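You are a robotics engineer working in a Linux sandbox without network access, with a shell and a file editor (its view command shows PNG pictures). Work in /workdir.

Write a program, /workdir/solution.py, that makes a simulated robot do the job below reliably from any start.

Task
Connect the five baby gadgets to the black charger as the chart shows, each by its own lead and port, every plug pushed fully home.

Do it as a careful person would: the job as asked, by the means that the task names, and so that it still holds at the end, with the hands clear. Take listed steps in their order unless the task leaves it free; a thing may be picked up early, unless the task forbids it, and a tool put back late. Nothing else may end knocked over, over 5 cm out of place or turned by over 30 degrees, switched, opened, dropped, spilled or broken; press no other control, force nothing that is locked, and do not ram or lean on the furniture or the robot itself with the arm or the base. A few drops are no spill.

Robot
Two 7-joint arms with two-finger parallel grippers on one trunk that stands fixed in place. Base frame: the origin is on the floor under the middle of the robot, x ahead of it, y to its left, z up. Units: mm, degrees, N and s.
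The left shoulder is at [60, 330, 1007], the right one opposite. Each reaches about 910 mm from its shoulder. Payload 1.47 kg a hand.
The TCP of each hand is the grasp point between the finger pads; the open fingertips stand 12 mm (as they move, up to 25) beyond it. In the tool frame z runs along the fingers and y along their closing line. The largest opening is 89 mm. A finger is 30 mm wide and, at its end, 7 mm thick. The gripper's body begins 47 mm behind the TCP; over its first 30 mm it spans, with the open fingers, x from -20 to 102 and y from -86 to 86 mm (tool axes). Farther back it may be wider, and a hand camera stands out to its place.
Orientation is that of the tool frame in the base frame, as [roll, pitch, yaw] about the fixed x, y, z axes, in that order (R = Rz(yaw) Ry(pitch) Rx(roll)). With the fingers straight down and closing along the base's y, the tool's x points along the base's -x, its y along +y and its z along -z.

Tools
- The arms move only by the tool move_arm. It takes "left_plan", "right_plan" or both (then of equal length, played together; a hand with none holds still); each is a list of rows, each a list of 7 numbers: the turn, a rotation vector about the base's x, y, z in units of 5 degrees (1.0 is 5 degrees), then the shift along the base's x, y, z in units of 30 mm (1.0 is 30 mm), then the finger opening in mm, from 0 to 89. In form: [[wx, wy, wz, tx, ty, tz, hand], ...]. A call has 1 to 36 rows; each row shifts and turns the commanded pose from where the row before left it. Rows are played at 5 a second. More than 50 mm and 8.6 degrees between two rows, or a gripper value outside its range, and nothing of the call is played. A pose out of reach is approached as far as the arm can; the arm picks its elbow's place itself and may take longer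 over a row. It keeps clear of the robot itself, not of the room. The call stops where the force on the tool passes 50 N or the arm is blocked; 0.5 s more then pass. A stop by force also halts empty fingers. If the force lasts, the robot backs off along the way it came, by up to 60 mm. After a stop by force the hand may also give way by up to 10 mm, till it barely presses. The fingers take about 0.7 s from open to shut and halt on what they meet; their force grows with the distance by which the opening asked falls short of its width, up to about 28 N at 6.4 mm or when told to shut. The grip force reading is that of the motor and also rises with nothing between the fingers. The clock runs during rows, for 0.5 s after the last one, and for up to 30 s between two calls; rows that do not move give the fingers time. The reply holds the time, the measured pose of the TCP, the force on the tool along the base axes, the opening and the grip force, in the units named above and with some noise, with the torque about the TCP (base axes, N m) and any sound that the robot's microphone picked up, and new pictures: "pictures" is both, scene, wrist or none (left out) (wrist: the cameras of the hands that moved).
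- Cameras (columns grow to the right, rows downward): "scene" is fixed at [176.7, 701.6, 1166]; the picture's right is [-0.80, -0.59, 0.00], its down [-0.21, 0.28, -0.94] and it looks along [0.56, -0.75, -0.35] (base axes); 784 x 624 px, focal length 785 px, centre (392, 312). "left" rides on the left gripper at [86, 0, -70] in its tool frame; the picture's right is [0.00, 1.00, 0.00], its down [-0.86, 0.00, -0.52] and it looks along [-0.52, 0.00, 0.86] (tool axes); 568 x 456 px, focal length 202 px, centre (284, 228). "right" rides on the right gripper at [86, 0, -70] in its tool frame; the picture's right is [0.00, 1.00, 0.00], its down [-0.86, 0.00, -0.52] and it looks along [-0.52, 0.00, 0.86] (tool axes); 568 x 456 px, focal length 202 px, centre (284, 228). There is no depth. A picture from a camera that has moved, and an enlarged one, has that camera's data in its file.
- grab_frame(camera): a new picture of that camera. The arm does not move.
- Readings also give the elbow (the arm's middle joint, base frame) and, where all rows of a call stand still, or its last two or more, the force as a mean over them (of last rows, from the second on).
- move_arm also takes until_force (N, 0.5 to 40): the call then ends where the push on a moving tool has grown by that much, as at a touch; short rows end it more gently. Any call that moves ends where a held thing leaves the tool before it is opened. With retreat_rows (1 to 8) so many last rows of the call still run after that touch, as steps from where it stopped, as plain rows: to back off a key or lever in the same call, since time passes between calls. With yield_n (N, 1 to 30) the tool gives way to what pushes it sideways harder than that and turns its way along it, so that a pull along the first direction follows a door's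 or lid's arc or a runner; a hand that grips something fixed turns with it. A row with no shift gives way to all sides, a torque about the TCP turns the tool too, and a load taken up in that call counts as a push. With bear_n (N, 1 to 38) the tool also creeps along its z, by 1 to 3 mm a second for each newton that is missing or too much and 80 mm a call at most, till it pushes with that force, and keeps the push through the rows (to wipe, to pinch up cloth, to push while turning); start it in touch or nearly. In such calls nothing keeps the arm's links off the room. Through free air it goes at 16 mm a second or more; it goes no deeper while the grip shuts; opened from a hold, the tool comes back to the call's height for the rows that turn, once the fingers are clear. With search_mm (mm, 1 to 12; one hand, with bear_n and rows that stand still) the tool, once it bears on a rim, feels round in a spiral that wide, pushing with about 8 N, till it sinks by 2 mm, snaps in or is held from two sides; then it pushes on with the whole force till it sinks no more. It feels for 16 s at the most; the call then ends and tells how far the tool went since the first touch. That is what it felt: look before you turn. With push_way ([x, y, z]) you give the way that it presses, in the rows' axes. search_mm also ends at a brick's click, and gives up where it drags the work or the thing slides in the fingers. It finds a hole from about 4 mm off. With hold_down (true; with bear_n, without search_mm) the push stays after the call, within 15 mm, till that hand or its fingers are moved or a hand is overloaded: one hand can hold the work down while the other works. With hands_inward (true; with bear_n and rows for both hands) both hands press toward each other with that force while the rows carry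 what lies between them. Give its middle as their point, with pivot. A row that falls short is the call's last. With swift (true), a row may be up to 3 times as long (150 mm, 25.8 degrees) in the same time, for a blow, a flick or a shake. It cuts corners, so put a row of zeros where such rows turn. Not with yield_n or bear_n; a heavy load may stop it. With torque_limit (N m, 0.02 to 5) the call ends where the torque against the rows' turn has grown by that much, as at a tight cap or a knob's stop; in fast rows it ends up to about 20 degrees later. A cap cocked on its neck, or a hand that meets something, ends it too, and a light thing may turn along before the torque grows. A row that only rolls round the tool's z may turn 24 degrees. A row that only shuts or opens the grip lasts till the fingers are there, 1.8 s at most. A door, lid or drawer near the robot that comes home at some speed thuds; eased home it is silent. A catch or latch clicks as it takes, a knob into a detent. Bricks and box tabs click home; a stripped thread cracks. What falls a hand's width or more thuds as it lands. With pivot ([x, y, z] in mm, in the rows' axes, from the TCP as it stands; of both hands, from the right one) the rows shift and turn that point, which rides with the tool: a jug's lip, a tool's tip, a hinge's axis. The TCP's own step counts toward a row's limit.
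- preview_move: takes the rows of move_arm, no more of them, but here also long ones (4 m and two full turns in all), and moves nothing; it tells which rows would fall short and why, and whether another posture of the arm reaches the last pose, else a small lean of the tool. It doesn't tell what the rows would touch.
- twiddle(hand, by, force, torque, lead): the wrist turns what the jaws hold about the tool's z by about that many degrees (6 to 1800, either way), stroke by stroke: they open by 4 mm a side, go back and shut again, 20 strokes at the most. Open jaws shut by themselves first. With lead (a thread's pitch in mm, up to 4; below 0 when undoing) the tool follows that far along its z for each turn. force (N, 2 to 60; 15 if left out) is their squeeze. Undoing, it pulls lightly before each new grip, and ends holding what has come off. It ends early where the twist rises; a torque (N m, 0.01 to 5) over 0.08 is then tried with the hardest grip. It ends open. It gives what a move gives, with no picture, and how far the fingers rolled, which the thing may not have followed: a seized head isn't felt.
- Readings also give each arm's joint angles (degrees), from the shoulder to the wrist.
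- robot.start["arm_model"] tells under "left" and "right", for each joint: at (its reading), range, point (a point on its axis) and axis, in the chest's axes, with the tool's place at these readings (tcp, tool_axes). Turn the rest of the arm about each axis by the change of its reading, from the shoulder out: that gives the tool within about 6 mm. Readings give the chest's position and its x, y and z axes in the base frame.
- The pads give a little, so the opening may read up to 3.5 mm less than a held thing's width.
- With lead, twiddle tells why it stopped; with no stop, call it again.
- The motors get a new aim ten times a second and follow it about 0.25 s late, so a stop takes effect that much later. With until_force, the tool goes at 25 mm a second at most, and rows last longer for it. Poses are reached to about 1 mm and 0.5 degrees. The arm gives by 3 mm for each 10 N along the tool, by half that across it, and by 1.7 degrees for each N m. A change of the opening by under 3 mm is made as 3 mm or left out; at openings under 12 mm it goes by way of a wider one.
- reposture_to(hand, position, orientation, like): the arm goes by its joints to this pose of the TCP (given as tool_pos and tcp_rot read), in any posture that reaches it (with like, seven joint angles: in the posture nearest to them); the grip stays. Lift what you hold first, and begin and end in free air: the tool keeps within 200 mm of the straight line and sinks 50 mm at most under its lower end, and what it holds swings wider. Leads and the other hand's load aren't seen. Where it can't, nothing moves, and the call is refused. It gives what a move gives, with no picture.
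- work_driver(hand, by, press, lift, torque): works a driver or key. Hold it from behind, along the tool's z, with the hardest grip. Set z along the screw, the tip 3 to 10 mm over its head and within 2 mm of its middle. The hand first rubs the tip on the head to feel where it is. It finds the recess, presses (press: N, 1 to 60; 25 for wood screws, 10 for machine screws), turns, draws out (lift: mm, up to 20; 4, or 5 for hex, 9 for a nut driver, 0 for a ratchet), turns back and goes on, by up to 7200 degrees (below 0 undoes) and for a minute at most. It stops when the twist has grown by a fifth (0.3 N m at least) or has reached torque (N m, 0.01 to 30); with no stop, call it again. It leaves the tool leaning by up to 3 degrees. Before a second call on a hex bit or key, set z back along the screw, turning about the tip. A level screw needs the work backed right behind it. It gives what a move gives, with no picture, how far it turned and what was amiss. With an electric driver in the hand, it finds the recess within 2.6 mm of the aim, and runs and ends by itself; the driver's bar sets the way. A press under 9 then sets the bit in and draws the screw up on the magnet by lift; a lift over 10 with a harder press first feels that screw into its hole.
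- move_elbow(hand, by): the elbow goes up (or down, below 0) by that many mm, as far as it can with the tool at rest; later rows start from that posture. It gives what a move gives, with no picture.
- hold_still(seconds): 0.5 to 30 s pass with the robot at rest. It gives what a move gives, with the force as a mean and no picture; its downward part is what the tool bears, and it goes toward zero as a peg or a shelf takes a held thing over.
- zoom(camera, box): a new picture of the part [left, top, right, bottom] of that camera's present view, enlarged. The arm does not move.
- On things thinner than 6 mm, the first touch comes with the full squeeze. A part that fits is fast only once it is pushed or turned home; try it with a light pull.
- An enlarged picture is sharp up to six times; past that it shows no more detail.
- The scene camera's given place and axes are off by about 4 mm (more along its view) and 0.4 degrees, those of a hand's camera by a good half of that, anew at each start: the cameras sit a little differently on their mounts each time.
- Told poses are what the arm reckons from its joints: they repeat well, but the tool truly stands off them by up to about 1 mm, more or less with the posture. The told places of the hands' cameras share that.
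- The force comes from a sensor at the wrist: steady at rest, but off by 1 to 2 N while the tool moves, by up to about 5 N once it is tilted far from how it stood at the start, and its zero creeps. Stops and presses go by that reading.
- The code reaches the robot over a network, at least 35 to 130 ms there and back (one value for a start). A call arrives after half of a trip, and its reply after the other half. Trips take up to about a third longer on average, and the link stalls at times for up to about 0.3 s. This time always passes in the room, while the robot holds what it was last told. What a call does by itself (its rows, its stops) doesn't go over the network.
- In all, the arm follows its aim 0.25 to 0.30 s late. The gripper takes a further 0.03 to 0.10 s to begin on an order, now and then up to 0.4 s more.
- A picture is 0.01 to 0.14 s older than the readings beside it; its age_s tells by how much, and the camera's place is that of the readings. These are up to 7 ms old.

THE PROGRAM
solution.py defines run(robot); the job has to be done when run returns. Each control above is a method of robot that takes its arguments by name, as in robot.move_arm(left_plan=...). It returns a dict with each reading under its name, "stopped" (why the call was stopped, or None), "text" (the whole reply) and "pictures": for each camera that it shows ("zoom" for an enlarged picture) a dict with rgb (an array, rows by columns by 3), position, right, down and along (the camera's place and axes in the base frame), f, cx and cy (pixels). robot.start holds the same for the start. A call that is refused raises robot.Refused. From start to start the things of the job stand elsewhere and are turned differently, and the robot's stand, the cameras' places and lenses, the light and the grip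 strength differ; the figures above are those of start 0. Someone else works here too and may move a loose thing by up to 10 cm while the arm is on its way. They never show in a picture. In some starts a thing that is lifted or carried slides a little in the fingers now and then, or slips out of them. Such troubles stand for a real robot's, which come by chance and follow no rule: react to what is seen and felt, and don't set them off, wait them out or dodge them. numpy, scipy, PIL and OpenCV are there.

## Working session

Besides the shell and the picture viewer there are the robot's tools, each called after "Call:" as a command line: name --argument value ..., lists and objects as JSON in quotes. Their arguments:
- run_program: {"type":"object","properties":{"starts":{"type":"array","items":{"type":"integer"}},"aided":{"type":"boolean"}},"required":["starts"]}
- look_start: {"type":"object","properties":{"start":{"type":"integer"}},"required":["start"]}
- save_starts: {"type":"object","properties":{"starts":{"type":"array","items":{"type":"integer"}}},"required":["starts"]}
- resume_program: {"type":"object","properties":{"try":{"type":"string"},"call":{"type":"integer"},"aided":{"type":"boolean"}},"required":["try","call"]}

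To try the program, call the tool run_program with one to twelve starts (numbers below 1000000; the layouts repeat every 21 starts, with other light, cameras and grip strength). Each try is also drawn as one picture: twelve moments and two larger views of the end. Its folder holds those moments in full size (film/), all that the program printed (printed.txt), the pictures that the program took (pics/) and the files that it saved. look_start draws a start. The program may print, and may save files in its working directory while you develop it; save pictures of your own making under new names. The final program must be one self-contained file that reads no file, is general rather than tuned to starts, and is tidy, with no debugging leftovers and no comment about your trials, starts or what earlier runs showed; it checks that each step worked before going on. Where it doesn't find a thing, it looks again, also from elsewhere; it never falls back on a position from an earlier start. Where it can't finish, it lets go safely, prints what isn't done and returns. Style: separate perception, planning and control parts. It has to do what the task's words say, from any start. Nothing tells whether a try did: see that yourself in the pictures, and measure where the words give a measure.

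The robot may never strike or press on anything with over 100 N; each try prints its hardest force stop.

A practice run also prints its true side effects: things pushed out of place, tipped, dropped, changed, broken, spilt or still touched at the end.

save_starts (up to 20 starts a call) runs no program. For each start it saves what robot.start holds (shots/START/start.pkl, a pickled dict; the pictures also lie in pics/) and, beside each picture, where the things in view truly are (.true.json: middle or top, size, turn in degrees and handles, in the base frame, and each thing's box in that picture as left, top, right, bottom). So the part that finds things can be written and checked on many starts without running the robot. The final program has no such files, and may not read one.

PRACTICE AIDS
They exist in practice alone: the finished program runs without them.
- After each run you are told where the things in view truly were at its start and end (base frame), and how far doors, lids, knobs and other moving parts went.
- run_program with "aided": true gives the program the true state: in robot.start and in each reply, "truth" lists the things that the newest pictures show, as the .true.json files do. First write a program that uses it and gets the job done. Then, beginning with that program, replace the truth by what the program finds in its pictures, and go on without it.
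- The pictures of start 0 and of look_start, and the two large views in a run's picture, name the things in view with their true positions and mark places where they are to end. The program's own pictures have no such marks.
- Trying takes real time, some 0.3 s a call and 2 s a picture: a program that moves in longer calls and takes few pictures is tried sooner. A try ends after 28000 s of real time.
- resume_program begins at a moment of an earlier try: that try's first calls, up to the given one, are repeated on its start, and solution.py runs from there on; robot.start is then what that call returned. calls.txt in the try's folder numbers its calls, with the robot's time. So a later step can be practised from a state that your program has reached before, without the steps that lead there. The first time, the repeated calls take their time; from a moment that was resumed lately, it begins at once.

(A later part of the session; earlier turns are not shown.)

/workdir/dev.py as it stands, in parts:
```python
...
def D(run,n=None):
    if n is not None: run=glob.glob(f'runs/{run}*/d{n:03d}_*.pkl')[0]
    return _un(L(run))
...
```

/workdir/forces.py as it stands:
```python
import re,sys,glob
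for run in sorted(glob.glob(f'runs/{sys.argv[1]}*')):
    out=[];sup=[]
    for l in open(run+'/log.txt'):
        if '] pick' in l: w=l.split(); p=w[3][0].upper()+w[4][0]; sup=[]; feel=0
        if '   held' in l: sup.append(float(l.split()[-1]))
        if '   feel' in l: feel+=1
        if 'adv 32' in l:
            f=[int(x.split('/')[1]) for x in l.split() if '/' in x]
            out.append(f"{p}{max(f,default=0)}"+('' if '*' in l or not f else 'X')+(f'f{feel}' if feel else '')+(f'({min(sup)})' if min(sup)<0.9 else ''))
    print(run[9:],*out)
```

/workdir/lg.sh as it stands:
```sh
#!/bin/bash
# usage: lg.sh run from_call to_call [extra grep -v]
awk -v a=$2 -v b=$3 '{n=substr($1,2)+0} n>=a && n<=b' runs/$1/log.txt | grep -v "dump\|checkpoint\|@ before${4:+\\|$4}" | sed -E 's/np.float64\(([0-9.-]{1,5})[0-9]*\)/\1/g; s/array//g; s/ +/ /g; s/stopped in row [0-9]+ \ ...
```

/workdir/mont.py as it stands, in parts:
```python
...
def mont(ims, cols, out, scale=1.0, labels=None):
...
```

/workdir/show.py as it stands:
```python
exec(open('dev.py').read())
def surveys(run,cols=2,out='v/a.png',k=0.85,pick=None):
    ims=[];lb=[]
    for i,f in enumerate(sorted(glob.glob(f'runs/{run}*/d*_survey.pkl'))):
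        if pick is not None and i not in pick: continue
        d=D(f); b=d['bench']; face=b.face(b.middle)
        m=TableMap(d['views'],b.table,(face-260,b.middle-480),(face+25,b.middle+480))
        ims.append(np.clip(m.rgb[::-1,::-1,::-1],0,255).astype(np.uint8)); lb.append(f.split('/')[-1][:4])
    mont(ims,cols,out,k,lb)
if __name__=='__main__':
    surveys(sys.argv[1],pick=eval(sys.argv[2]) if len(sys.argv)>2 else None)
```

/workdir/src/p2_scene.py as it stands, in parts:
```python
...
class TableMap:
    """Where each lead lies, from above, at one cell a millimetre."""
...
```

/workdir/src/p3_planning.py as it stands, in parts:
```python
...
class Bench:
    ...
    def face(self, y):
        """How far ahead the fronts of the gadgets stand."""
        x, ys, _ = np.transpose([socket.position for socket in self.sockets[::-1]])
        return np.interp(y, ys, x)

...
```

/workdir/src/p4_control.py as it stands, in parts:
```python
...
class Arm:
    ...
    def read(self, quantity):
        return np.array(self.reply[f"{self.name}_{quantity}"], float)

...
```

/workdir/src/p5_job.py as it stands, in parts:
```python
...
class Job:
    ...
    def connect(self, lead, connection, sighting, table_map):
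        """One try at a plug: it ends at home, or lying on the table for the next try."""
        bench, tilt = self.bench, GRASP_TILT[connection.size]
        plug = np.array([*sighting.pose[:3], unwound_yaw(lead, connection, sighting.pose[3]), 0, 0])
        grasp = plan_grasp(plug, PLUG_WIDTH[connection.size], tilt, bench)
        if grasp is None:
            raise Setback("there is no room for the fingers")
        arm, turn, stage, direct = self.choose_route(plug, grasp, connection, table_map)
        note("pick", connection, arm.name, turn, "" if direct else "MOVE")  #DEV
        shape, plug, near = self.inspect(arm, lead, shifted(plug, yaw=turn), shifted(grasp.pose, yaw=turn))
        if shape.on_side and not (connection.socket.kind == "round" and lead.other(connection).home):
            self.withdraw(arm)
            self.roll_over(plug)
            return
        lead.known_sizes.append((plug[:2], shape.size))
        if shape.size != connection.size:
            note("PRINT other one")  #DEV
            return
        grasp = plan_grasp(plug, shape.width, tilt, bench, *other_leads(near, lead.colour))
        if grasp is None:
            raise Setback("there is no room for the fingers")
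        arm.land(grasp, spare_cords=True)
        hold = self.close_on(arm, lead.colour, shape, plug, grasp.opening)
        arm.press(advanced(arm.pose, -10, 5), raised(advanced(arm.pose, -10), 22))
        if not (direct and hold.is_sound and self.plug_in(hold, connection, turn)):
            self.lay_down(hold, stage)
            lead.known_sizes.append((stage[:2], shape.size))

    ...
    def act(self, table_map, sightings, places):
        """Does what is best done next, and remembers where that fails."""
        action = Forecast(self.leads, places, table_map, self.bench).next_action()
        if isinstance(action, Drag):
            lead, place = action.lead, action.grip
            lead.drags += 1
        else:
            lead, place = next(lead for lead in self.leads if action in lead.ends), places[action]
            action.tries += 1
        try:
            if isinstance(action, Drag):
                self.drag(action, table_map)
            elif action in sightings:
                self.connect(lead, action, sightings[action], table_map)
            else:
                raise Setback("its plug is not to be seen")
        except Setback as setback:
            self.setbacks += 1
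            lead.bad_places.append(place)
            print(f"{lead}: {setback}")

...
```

```bash
cd /workdir; python ev.py 018 | sed 's/there is no room for the finge/NOROOM/g; s/its plug is not to be seen/UNSEEN/g; s/PRINT All ten plugs are home./DONE/'; python forces.py 018; grep -h "50 N\|passed its limit" runs/018_start5[289]/log.txt | cut -c1-250
```

```text
018_start44 604s | 89:Dg | 111:Ly ok | 151:Sy ok | 188:Sb ok | 228:Lb ok | 269:Lr ok | 310:Sr ok | 350:Lg ok | 391:Sg ok | 429:Sp ok | 467:Lp ok DONE
018_start46 656s | 59:Db | 81:Sy ok | 120:Ly AGAIN ok | 208:Lb PRINT socket missed LAY | 248:Lb ok | 288:Sb ok | 328:Lr ok | 367:Sr ok | 406:Sg ok | 445:Lg ok | 485:Lp ok | 523:Sp ok DONE
018_start47 1302s | 69:Dg | 91:Dg | 112:Dr CORDW | 131:Dy | 152:Dr | 175:Db | 196:Db | 217:Db | 238:Sr NOROOM | 250:Dr CORDW | 269:Dr CORDW | 287:Sr NOROOM | 299:Dr | 321:Lg ROLL | 351:Lg ROLL | 380:Lg PRINT other one | 392:Dg | 413:Dg | 434:Lg ROLL | 464:Lg LAY NOROOM NOROOM | 499:Dg CORDW | 516:Dg | 538:Dy | 559:Dg | 580:Dg | 601:Dg | 623:Lr ok | 662:Sr ok | 707:Sgm ROLL | 741:Sgm WIDTH | 763:Db | 791:Sgm LAY | 817:Lp ok | 856:Sp ok UNSEEN UNSEEN UNSEEN UNSEEN PRINT time cap
018_start49 591s | 57:Sy ok | 96:Ly ok | 135:Sb ok | 181:Lbm LAY | 206:Lb ok | 245:Lr ok | 284:Sr ok | 324:Sg ok | 361:Lg ok | 406:Lpm LAY | 432:Lp ok | 471:Sp ok DONE
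018_start50 600s | 59:Dg | 83:Dy | 105:Ly ok | 144:Sy ok | 184:Sb ok | 223:Lb ok | 264:Lr ok | 305:Sr ok | 344:Sp ok | 384:Lp ok | 424:Lg ok | 465:Sg ok DONE
018_start52 851s | 59:Dg | 80:Sy ok | 118:Ly ok | 160:Sb PRINT socket missed LAY | 199:Sb ok | 239:Lb ok | 278:Dg | 300:Lr the left hand was stopped | 320:Dr | 342:Lr the left hand was stopped | 364:Dr | 390:Lrm LAY | 416:Lr ok | 456:Sr ok | 497:Sp ok | 536:Lp ok | 576:Lg ok | 616:Sg ok DONE
018_start55 742s | 60:Dg | 83:Dy | 105:Dg | 126:Dg | 147:Dy | 170:Sb ok | 210:Lb ok | 249:Ly ok | 288:Dy CORDW | 307:Sy ok | 345:Lr ok | 384:Sr ok | 423:Lg ok | 461:Sg ok | 499:Sp ok | 538:Lp ok DONE
018_start56 616s | 71:Dg | 92:Ly ok | 131:Sy ok | 169:Sb ok | 208:Lb ok | 249:Lr ok | 289:Sr ok | 328:Lg ok | 368:Sg ok | 406:Sp ok | 445:Lp ok DONE
018_start58 939s | 73:Dr | 95:Db | 118:Ly SHORT | 192:Lb ok | 257:Dy there is no bare cord to take | 268:Dy | 289:Ly ok | 330:Sy ok | 367:Sb ok | 413:Lrm LAY | 438:Lr ok | 476:Sr ok | 515:Sg ok | 554:Dg | 576:Lg ok | 615:Lp ok | 652:Sp ok DONE
018_start59 644s | 73:Ly ok | 113:Sy ok | 151:Sb ok | 192:Lb ok | 231:Dg | 252:Dg | 274:Lr ok | 315:Sr LAY | 341:Sr ok | 381:Lg ok | 419:Sg ok | 457:Lp ok | 496:Sp ok DONE
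018_start60 1300s | 62:Db | 85:Lr ok | 124:Sr NOROOM | 136:Dr | 158:Sr NOROOM | 172:Dr | 193:Sr NOROOM | 206:Dr CORDW | 223:Sr NOROOM | 237:Dr | 259:Sr NOROOM | 272:Sr NOROOM | 284:Dr | 305:Sr NOROOM | 319:Sr NOROOM | 331:Dr c! c! CAUGHT | 354:Sr ok | 393:Sg ok | 431:Lg SHORT | 460:Db | 482:Lg NOROOM | 495:Dg | 518:Lg PRINT socket missed LAY | 559:Ly ok | 599:Sy ok | 639:Lb ok | 679:Sb ok | 716:Lg it can't be made out | 729:Lg it can't be made out | 741:Lg GONE | 751:Dg | 772:Dg | 793:Dg | 815:Dg SHORT | 827:Dg SHORT | 839:Dg ONTOP | 852:Dg c! | 875:Lg SHORT | 888:Lg SHORT | 904:Lgm GONE | 915:Dg there is no bare cord to take | 927:Lg SHORT | 939:Sg SHORT UNSEEN UNSEEN | 960:Sg SHORT UNSEEN UNSEEN | 981:Sg ONTOP | 996:Sg SHORT | 1007:Sg ONTOP | 1022:Sp ONTOP PRINT time cap
018_start62 608s | 59:Dg | 81:Db | 102:Ly ok | 141:Sy ok | 181:Lb f ok | 229:Sb ok | 268:Lr ok | 309:Sr ok | 350:Lg ok | 389:Sg ok | 426:Sp ok | 464:Lp ok DONE
start44 Ly18 Sy9 Sb17 Lb23(0.89) Lr19 Sr20 Lg20 Sg19 Sp13 Lp17
start46 Sy11 Ly15X Ly17 Lb17 Sb12 Lr16 Sr14 Sg16 Lg15 Lp13 Sp15
start47 Lr12 Sr14 Lp16 Sp14
start49 Sy11 Ly13 Sb19 Lb14 Lr20 Sr20 Sg8 Lg21 Lp15 Sp14
start50 Ly12 Sy16 Sb10 Lb12 Lr18 Sr10 Sp18 Lp14 Lg20 Sg10
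start52 Sy11 Ly22 Sb16(0.79) Lb15 Lr19 Sr14 Sp17 Lp17 Lg24 Sg9
start55 Sb15 Lb12 Ly11 Sy10 Lr15 Sr10 Lg11 Sg19 Sp21 Lp21
start56 Ly18 Sy8 Sb11 Lb19 Lr16 Sr9 Lg23 Sg19 Sp21 Lp22
start58 Ly19X Lb34X Lb24 Ly17 Sy11 Sb19 Lr15 Sr11 Sg14 Lg15 Lp13 Sp12
start59 Ly19 Sy11 Sb18 Lb15 Lr21 Sr14 Lg10 Sg15 Lp22 Sp9
start60 Lr13 Sr13 Sg10 Ly18 Sy12 Lb21 Sb8
start62 Ly19 Sy14 Lb19f1 Sb12 Lr20 Sr20 Lg11 Sg13 Sp14 Lp18
[309 412s]   press stopped stopped in row 1 (left hand): the force on the tool passed its limit at 50 N (the readings are from after the stop); the commanded pose is now the measured one
```

```bash
cd /workdir && python - <<'E'
exec(open('show.py').read().split("if __name__")[0])
surveys('018_start47',cols=3,k=0.62,pick=list(range(0,30)))
E
grep -h "survey \|dump.*survey" runs/018_start47/log.txt | awk '/dump/{printf "%s %s, ", $1,$4}'
```

```text
[68 7, [90 9, [111 11, [129 13, [151 15, [174 17, [195 19, [216 21, [237 23, [249 25, [267 27, [286 29, [298 31, [319 33, [349 39, [378 45, [391 47, [412 49, [433 51, [463 57, [488 60, [493 61, [498 62, [515 64, [536 66, [558 68, [579 70, [600 72, [621 74, [661 78, [700 82, [735 88, [762 90, [783 92, [815 95, [855 99, [892 103, [897 104, [902 105, [907 106, 
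```

View /workdir/v/a.png

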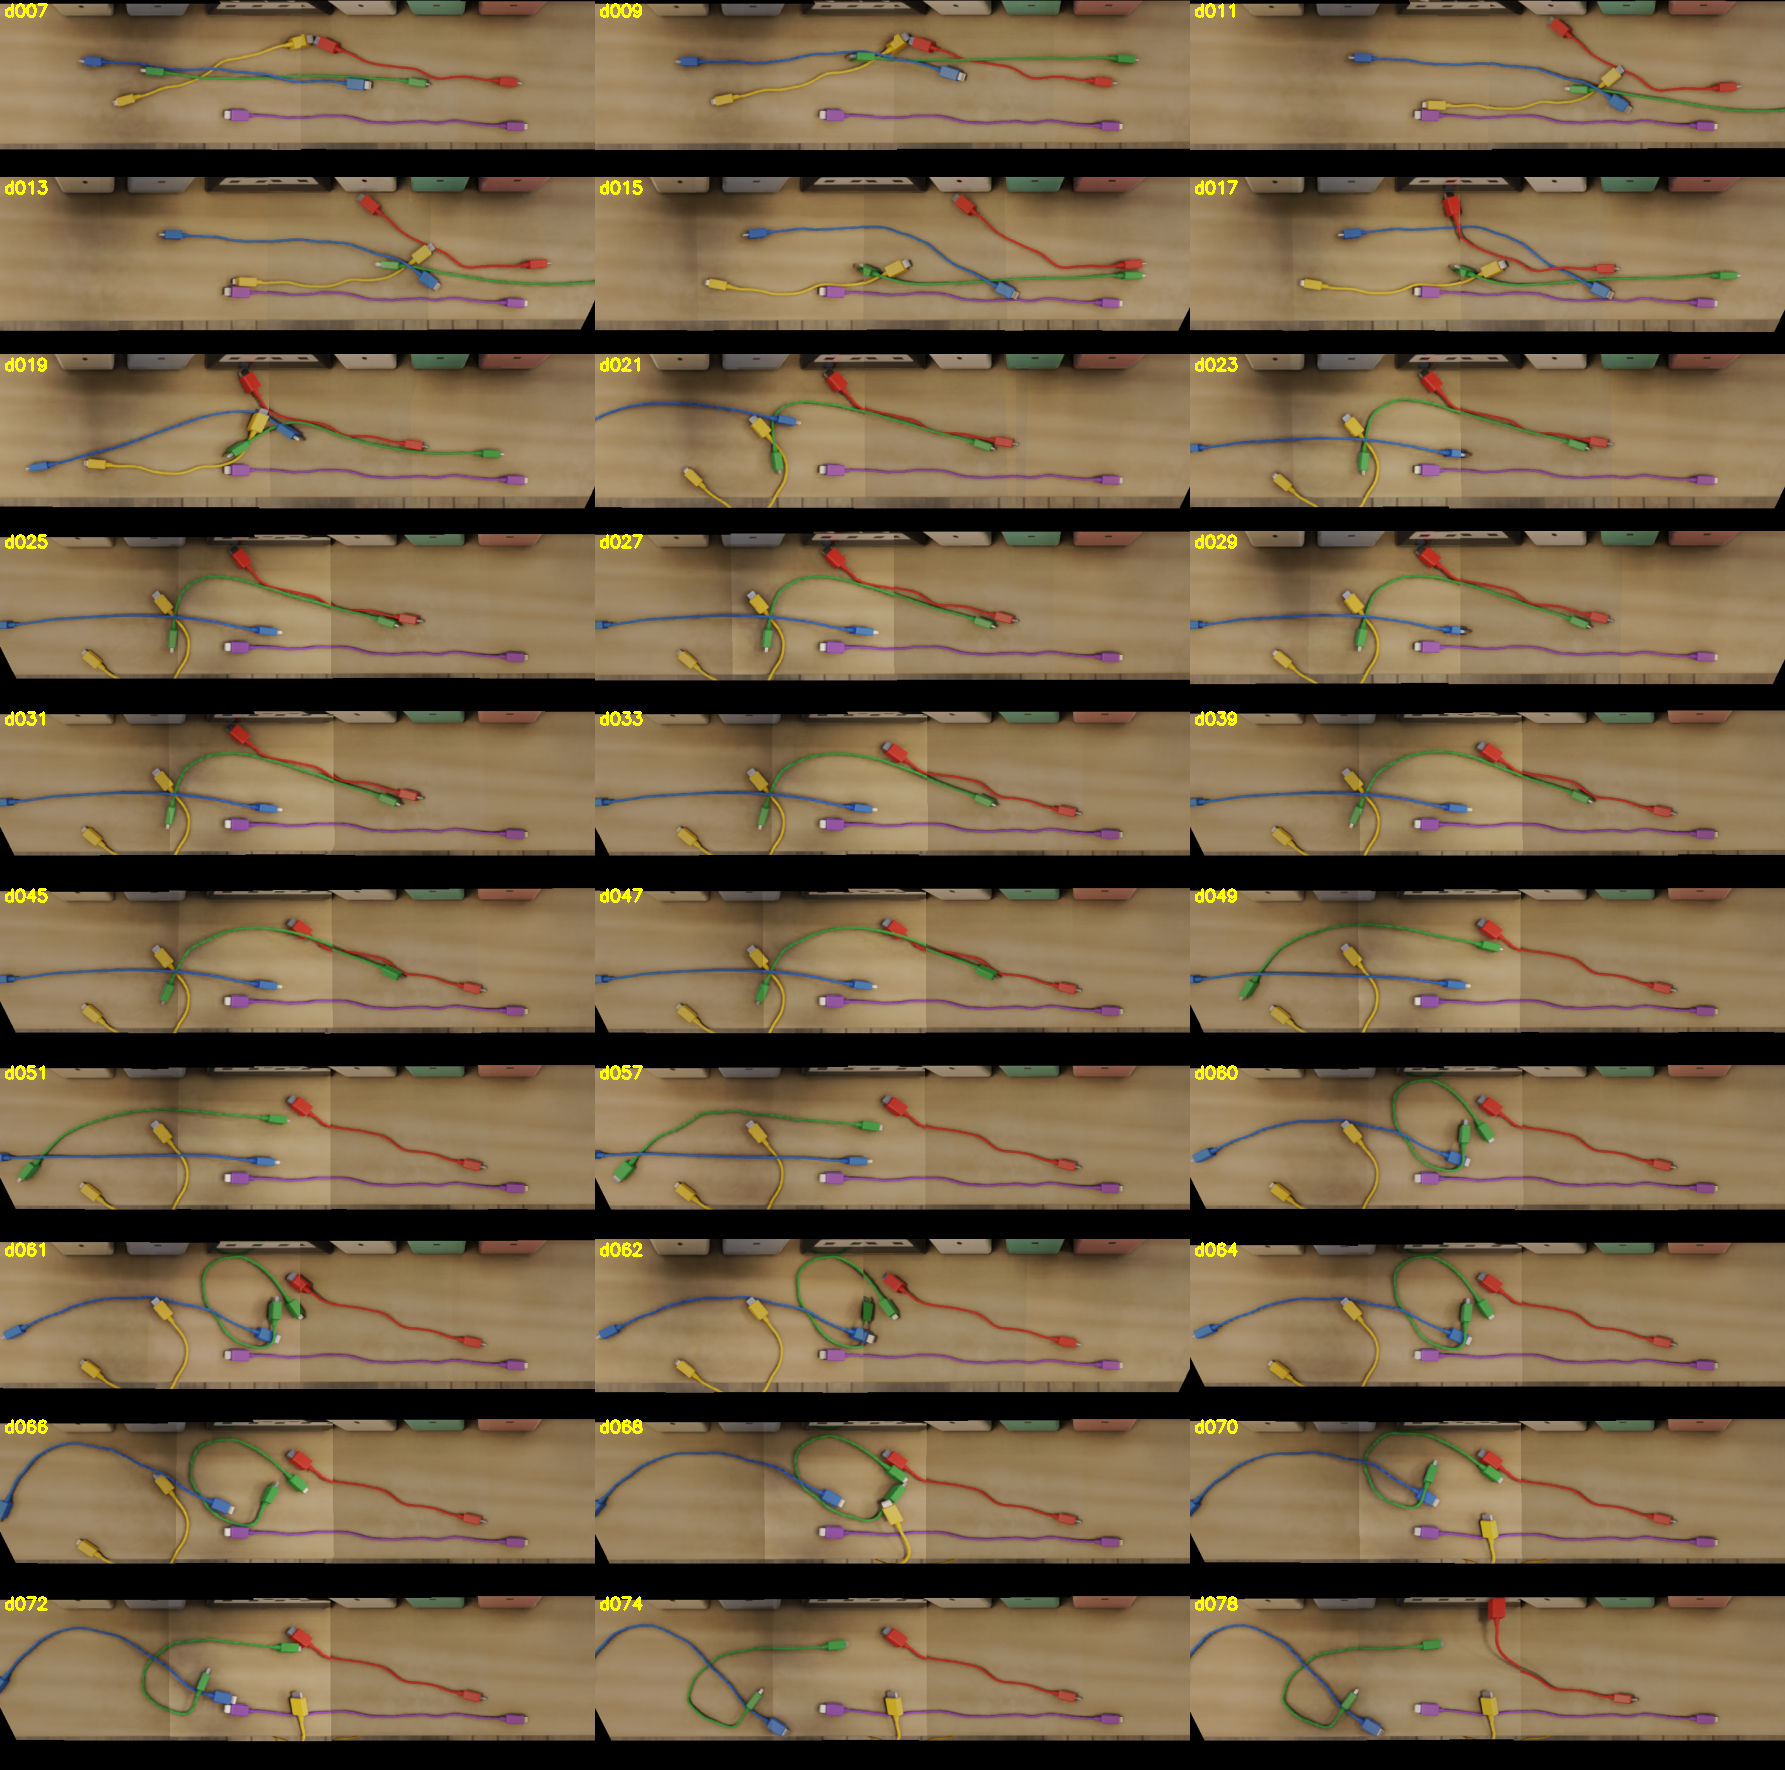

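```bash
cd /workdir && python - <<'E'
exec(open('show.py').read().split("if __name__")[0])
surveys('018_start60',cols=3,k=0.62,pick=list(range(0,21)))
E
grep -h "dump.*survey" runs/018_start60/log.txt | head -22| awk '/dump/{printf "%s %s, ", $1,$4}'; ./lg.sh 018_start60 55 136 "held\|adv\|socket\|aim\|push\|fits" | cut -c1-200;  ./lg.sh 018_start60 431 462 | cut -c1-240
```

```text
[61 7, [83 9, [123 13, [135 15, [157 17, [170 19, [192 21, [205 23, [222 25, [235 27, [257 29, [271 31, [283 33, [304 35, [317 37, [330 39, [353 41, [392 45, [429 49, [459 53, [481 55, [493 57, [56 77s] reposture left [7. 4.6 5.6 103.5 0.8 76.6 -167.4] 77.1
[61 79s] survey ly[647, 82, -88]21 sy[651, 373, 87]17 lb[576, -163, -100]17 sb[607, 254, 101]15 lg[577, 160, 86]18 sg[600, -259, -98]14 lr[637, -72, 77]18 sr[568, -358, -103]14 lp[513, 87, 90]19 sp[51
[61 79s] order y:l0.5/s1.3 b:l0.7/s0.2 r:l0.2/s0.8 g:l3.7/s2.9 p:l0.3/s0.1
[61 79s] better blue lead [613.2 206.4] [-90 180] 0.63 3.92 1.57
[62 79s] pick Drag blue left [613.2 206.4] [-90 180] [614.3 211.9 764.6 280.8 0. 0. ]
[68 96s] touch True 0.17 0.5 [-0.7 -0.2 0.7] ([613.5, 211.7, 764.6, 282.3, 0. , 0. ]), opening=16.0, cost=0.0, over_cord=np.False_)
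[70 98s] cord 3.1
[83 117s] survey ly[647, 82, -89]21 sy[651, 373, 85]17 lb[576, 16, -95]18 sb[515, 433, 102]13 lg[563, 161, 99]18 sg[600, -258, -97]14 lr[637, -72, 77]18 sr[568, -358, -104]14 lp[513, 86, 93]18 sp[519,
[83 117s] order r:l0.2/s0.8 g:l0.6/s0.4 y:l0.4/s1.2 b:l0.7/s0.9 p:l0.3/s0.1
[85 120s] pick large red plug left 0.0 
[93 137s] touch True -1.26 0.33 [-0.5 -0.3 0.6] ([628.3, -74.9, 769.8, 76.1, 4. , -12. ]), opening=31.24, cost=6.0, over_cord=np.False_)
[123 168s] survey ly[647, 83, -88]21 sy[651, 374, 87]17 lb[576, 18, -94]18 sb[515, 434, 102]13 lg[564, 162, 98]18 sg[584, -255, -79]14 sr[567, -242, -95]14 lp[513, 87, 90]18 sp[519, -358, -91]14
[123 168s] order r:s1.0 g:l0.6/s0.4 y:l0.4/s1.3 b:l0.7/s0.9 p:l0.3/s0.1
[124 168s] pick small red plug right 0.0 
[128 176s] PRINT red lead: there is no room for the fingers
[135 182s] survey ly[647, 82, -87]22 sy[651, 373, 88]18 lb[577, 19, -92]17 sb[516, 433, 101]13 lg[563, 161, 98]18 sg[585, -256, -78]14 sr[567, -242, -96]14 lp[513, 87, 90]18 sp[519, -357, -91]14
[135 182s] order r:s1.7 g:l0.6/s0.4 y:l0.3/s1.2 b:l0.6/s0.8 p:l0.3/s0.1
[135 182s] better red lead [576.2 -181.6] [45 40] 1.16 3.16 2.62
[136 182s] pick Drag red right [576.2 -181.6] [45 40] [574.6 -180.6 764.6 -275.7 0. 0. ]
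[431 593s] pick large green plug left 0.0 
[433 597s] fits 0.75 l0 [547.5, 132.8, 746.5, 103.9, -0.7, 0.8] 0.51 l1 [548.7, 129.8, 748.8, 88.8, -2.5, -6.8]
[435 598s] fits 0.71 l0 [547.0, 134.1, 744.1, 104.8, -1.2, 5.2] 0.39 l1 [547.9, 128.6, 750.3, 109.7, 1.1, 21.9]
[438 603s] touch True 2.08 0.07 [-0.1 0.2 1.7] ([548.9, 127.2, 765.6, 104.8, 4. , 0. ]), opening=30.0, cost=6.363, over_cord=np.True_)
[441 606s] held 17.9 was [6.1 -0. -26.3 -0. -5.2 0. ] is [5.7 -0. -25.9 -0. -2.8 0. ] 0.86
[447 618s] held 17.9 was [5.7 -0. -25.9 -0. -2.8 0. ] is [5.5 0. -25.7 0. -1.4 -0.1] 0.97
[447 618s] socket 21 [0. -12.3 -6.9] 0.66
[449 620s] short left [647. 18.5 800.3 0.1 1.4 0.1] [-4. -1.6 -0.5 -0.3 -0.5 0.1] None [-9.8 4.3 4.1] [6.4 53.5 34.2 73.3 -31.6 61.7 -136.1]
[449 620s] PRINT green lead: the left hand did not get where it should
[459 628s] not seen at home large red plug
[459 628s] survey ly[647, 82, -89]21 sy[651, 374, 86]17 lb[555, -22, -96]18 sb[523, 400, 101]13 lg[638, 24, -4]22 lp[513, 87, 93]18 sp[519, -357, -90]14
[459 628s] order g:l0.2 y:l0.4/s1.3 b:l1.4/s1.4 p:l0.4/s0.1
[459 628s] better blue lead [536. 304.4] [60 80] 0.72 2.07 1.39
[460 628s] pick Drag blue left [536. 304.4] [60 80] [537.6 309.6 764.6 273.3 0. 0. ]
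```

View /workdir/v/a.png

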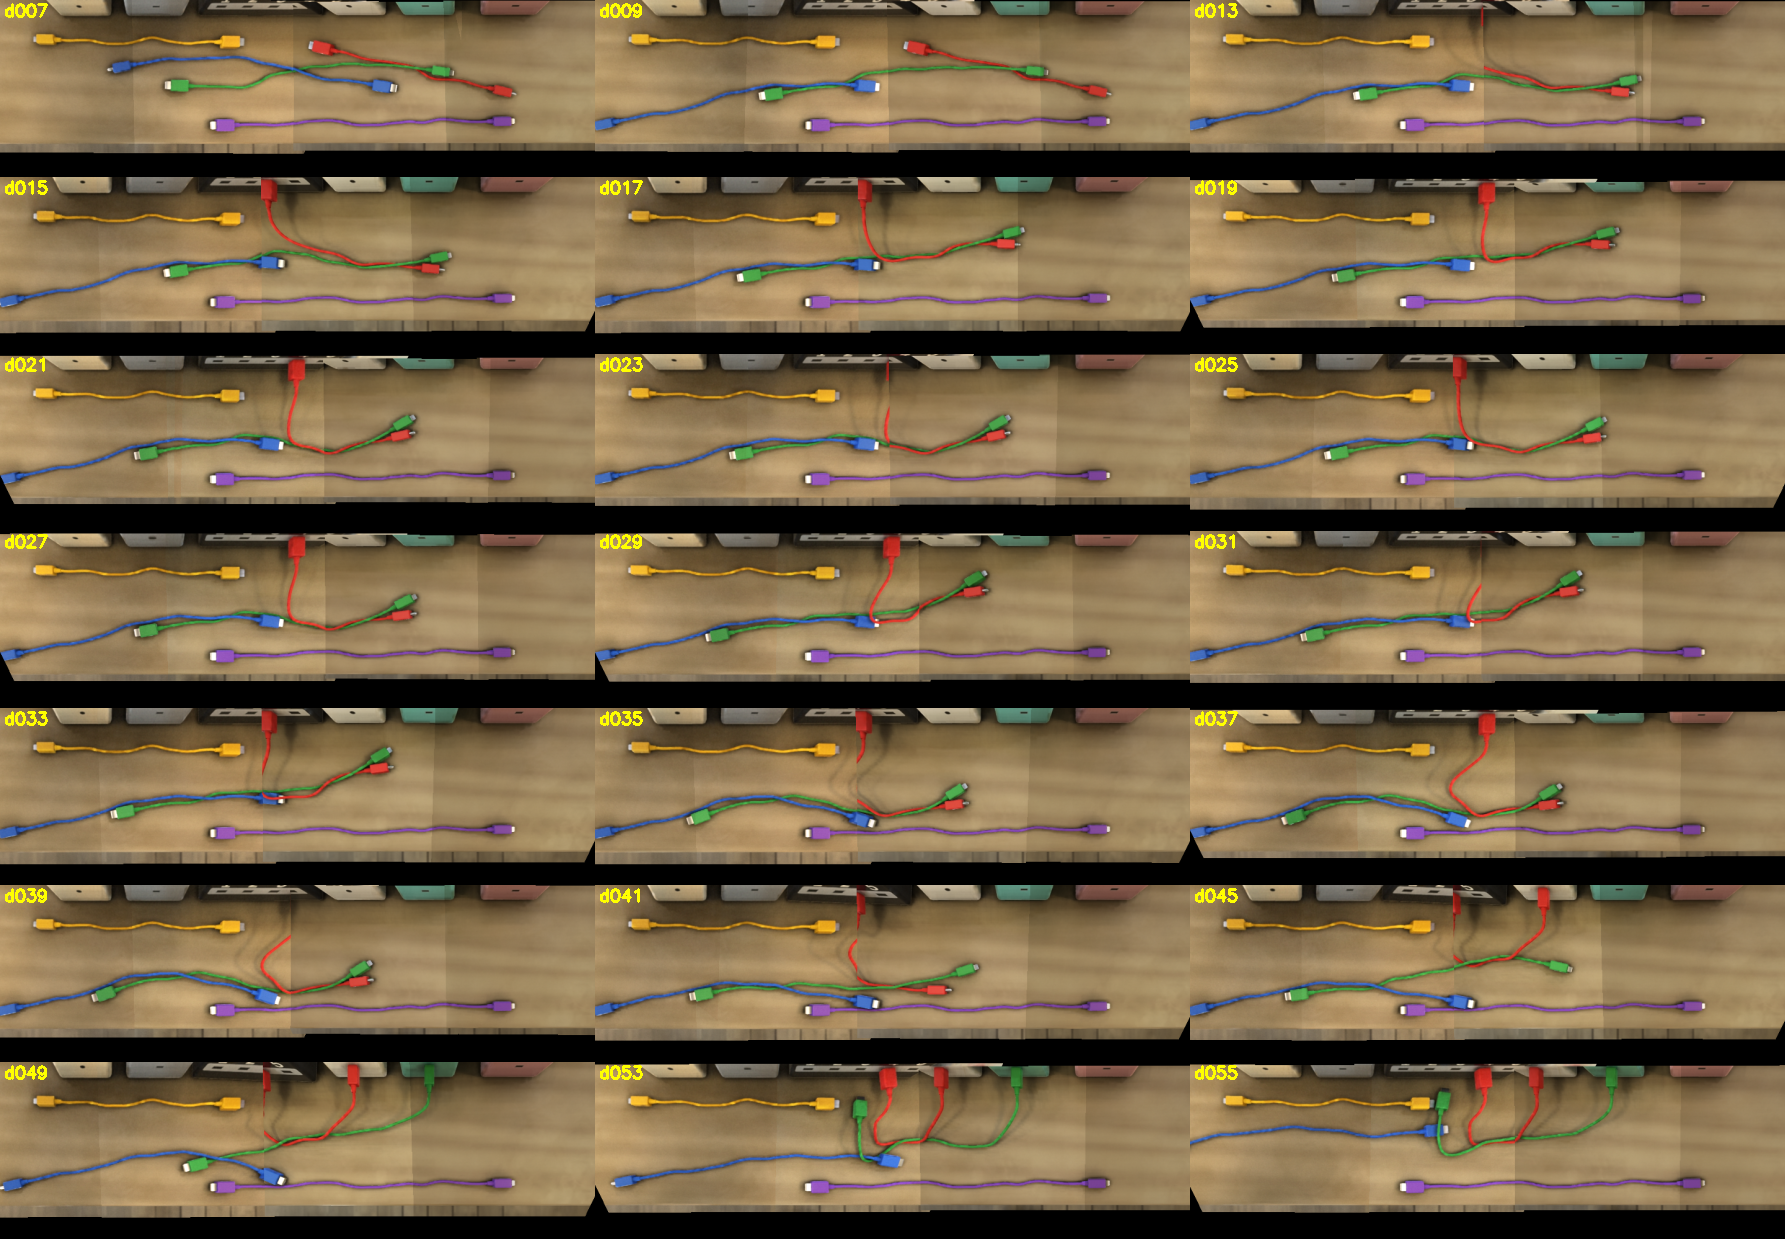

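```bash
cd /workdir && cat > firsts.py <<'E'
exec(open('dev.py').read())
def first_surveys():
    out={}
    for r in sorted(glob.glob('runs/01[458]_*')):
        fs=sorted(glob.glob(r+'/d*_survey.pkl'))
        if fs and 'start13' not in r or '015_start13' in r: out[int(r.split('start')[1])%21]=fs[0]
    return dict(sorted(out.items()))
def load(f):
    d=D(f); b=d['bench']; face=b.face(b.middle)
    for l in d['leads']:
        for e in l.ends: e.socket=min(b.sockets,key=lambda s:np.linalg.norm(s.position-e.socket.position))
    return d['leads'],b,TableMap(d['views'],b.table,(face-260,b.middle-560),(face-4,b.middle+560))
E
python - <<'E'
exec(open('/workdir/firsts.py').read())
F=first_surveys(); ims=[];lb=[]
for k in (5,13,16,18,8,14):
    l,b,m=load(F[k]); ims.append(np.clip(m.rgb[50:240,100:1020][::-1,::-1,::-1],0,255).astype(np.uint8)); lb.append(str(k))
ims=[cv2.resize(i,None,fx=1.8,fy=1.8,interpolation=cv2.INTER_CUBIC) for i in ims]
mont(ims,1,'v/a.png',1,lb)
E
```

```text
(no output)
```

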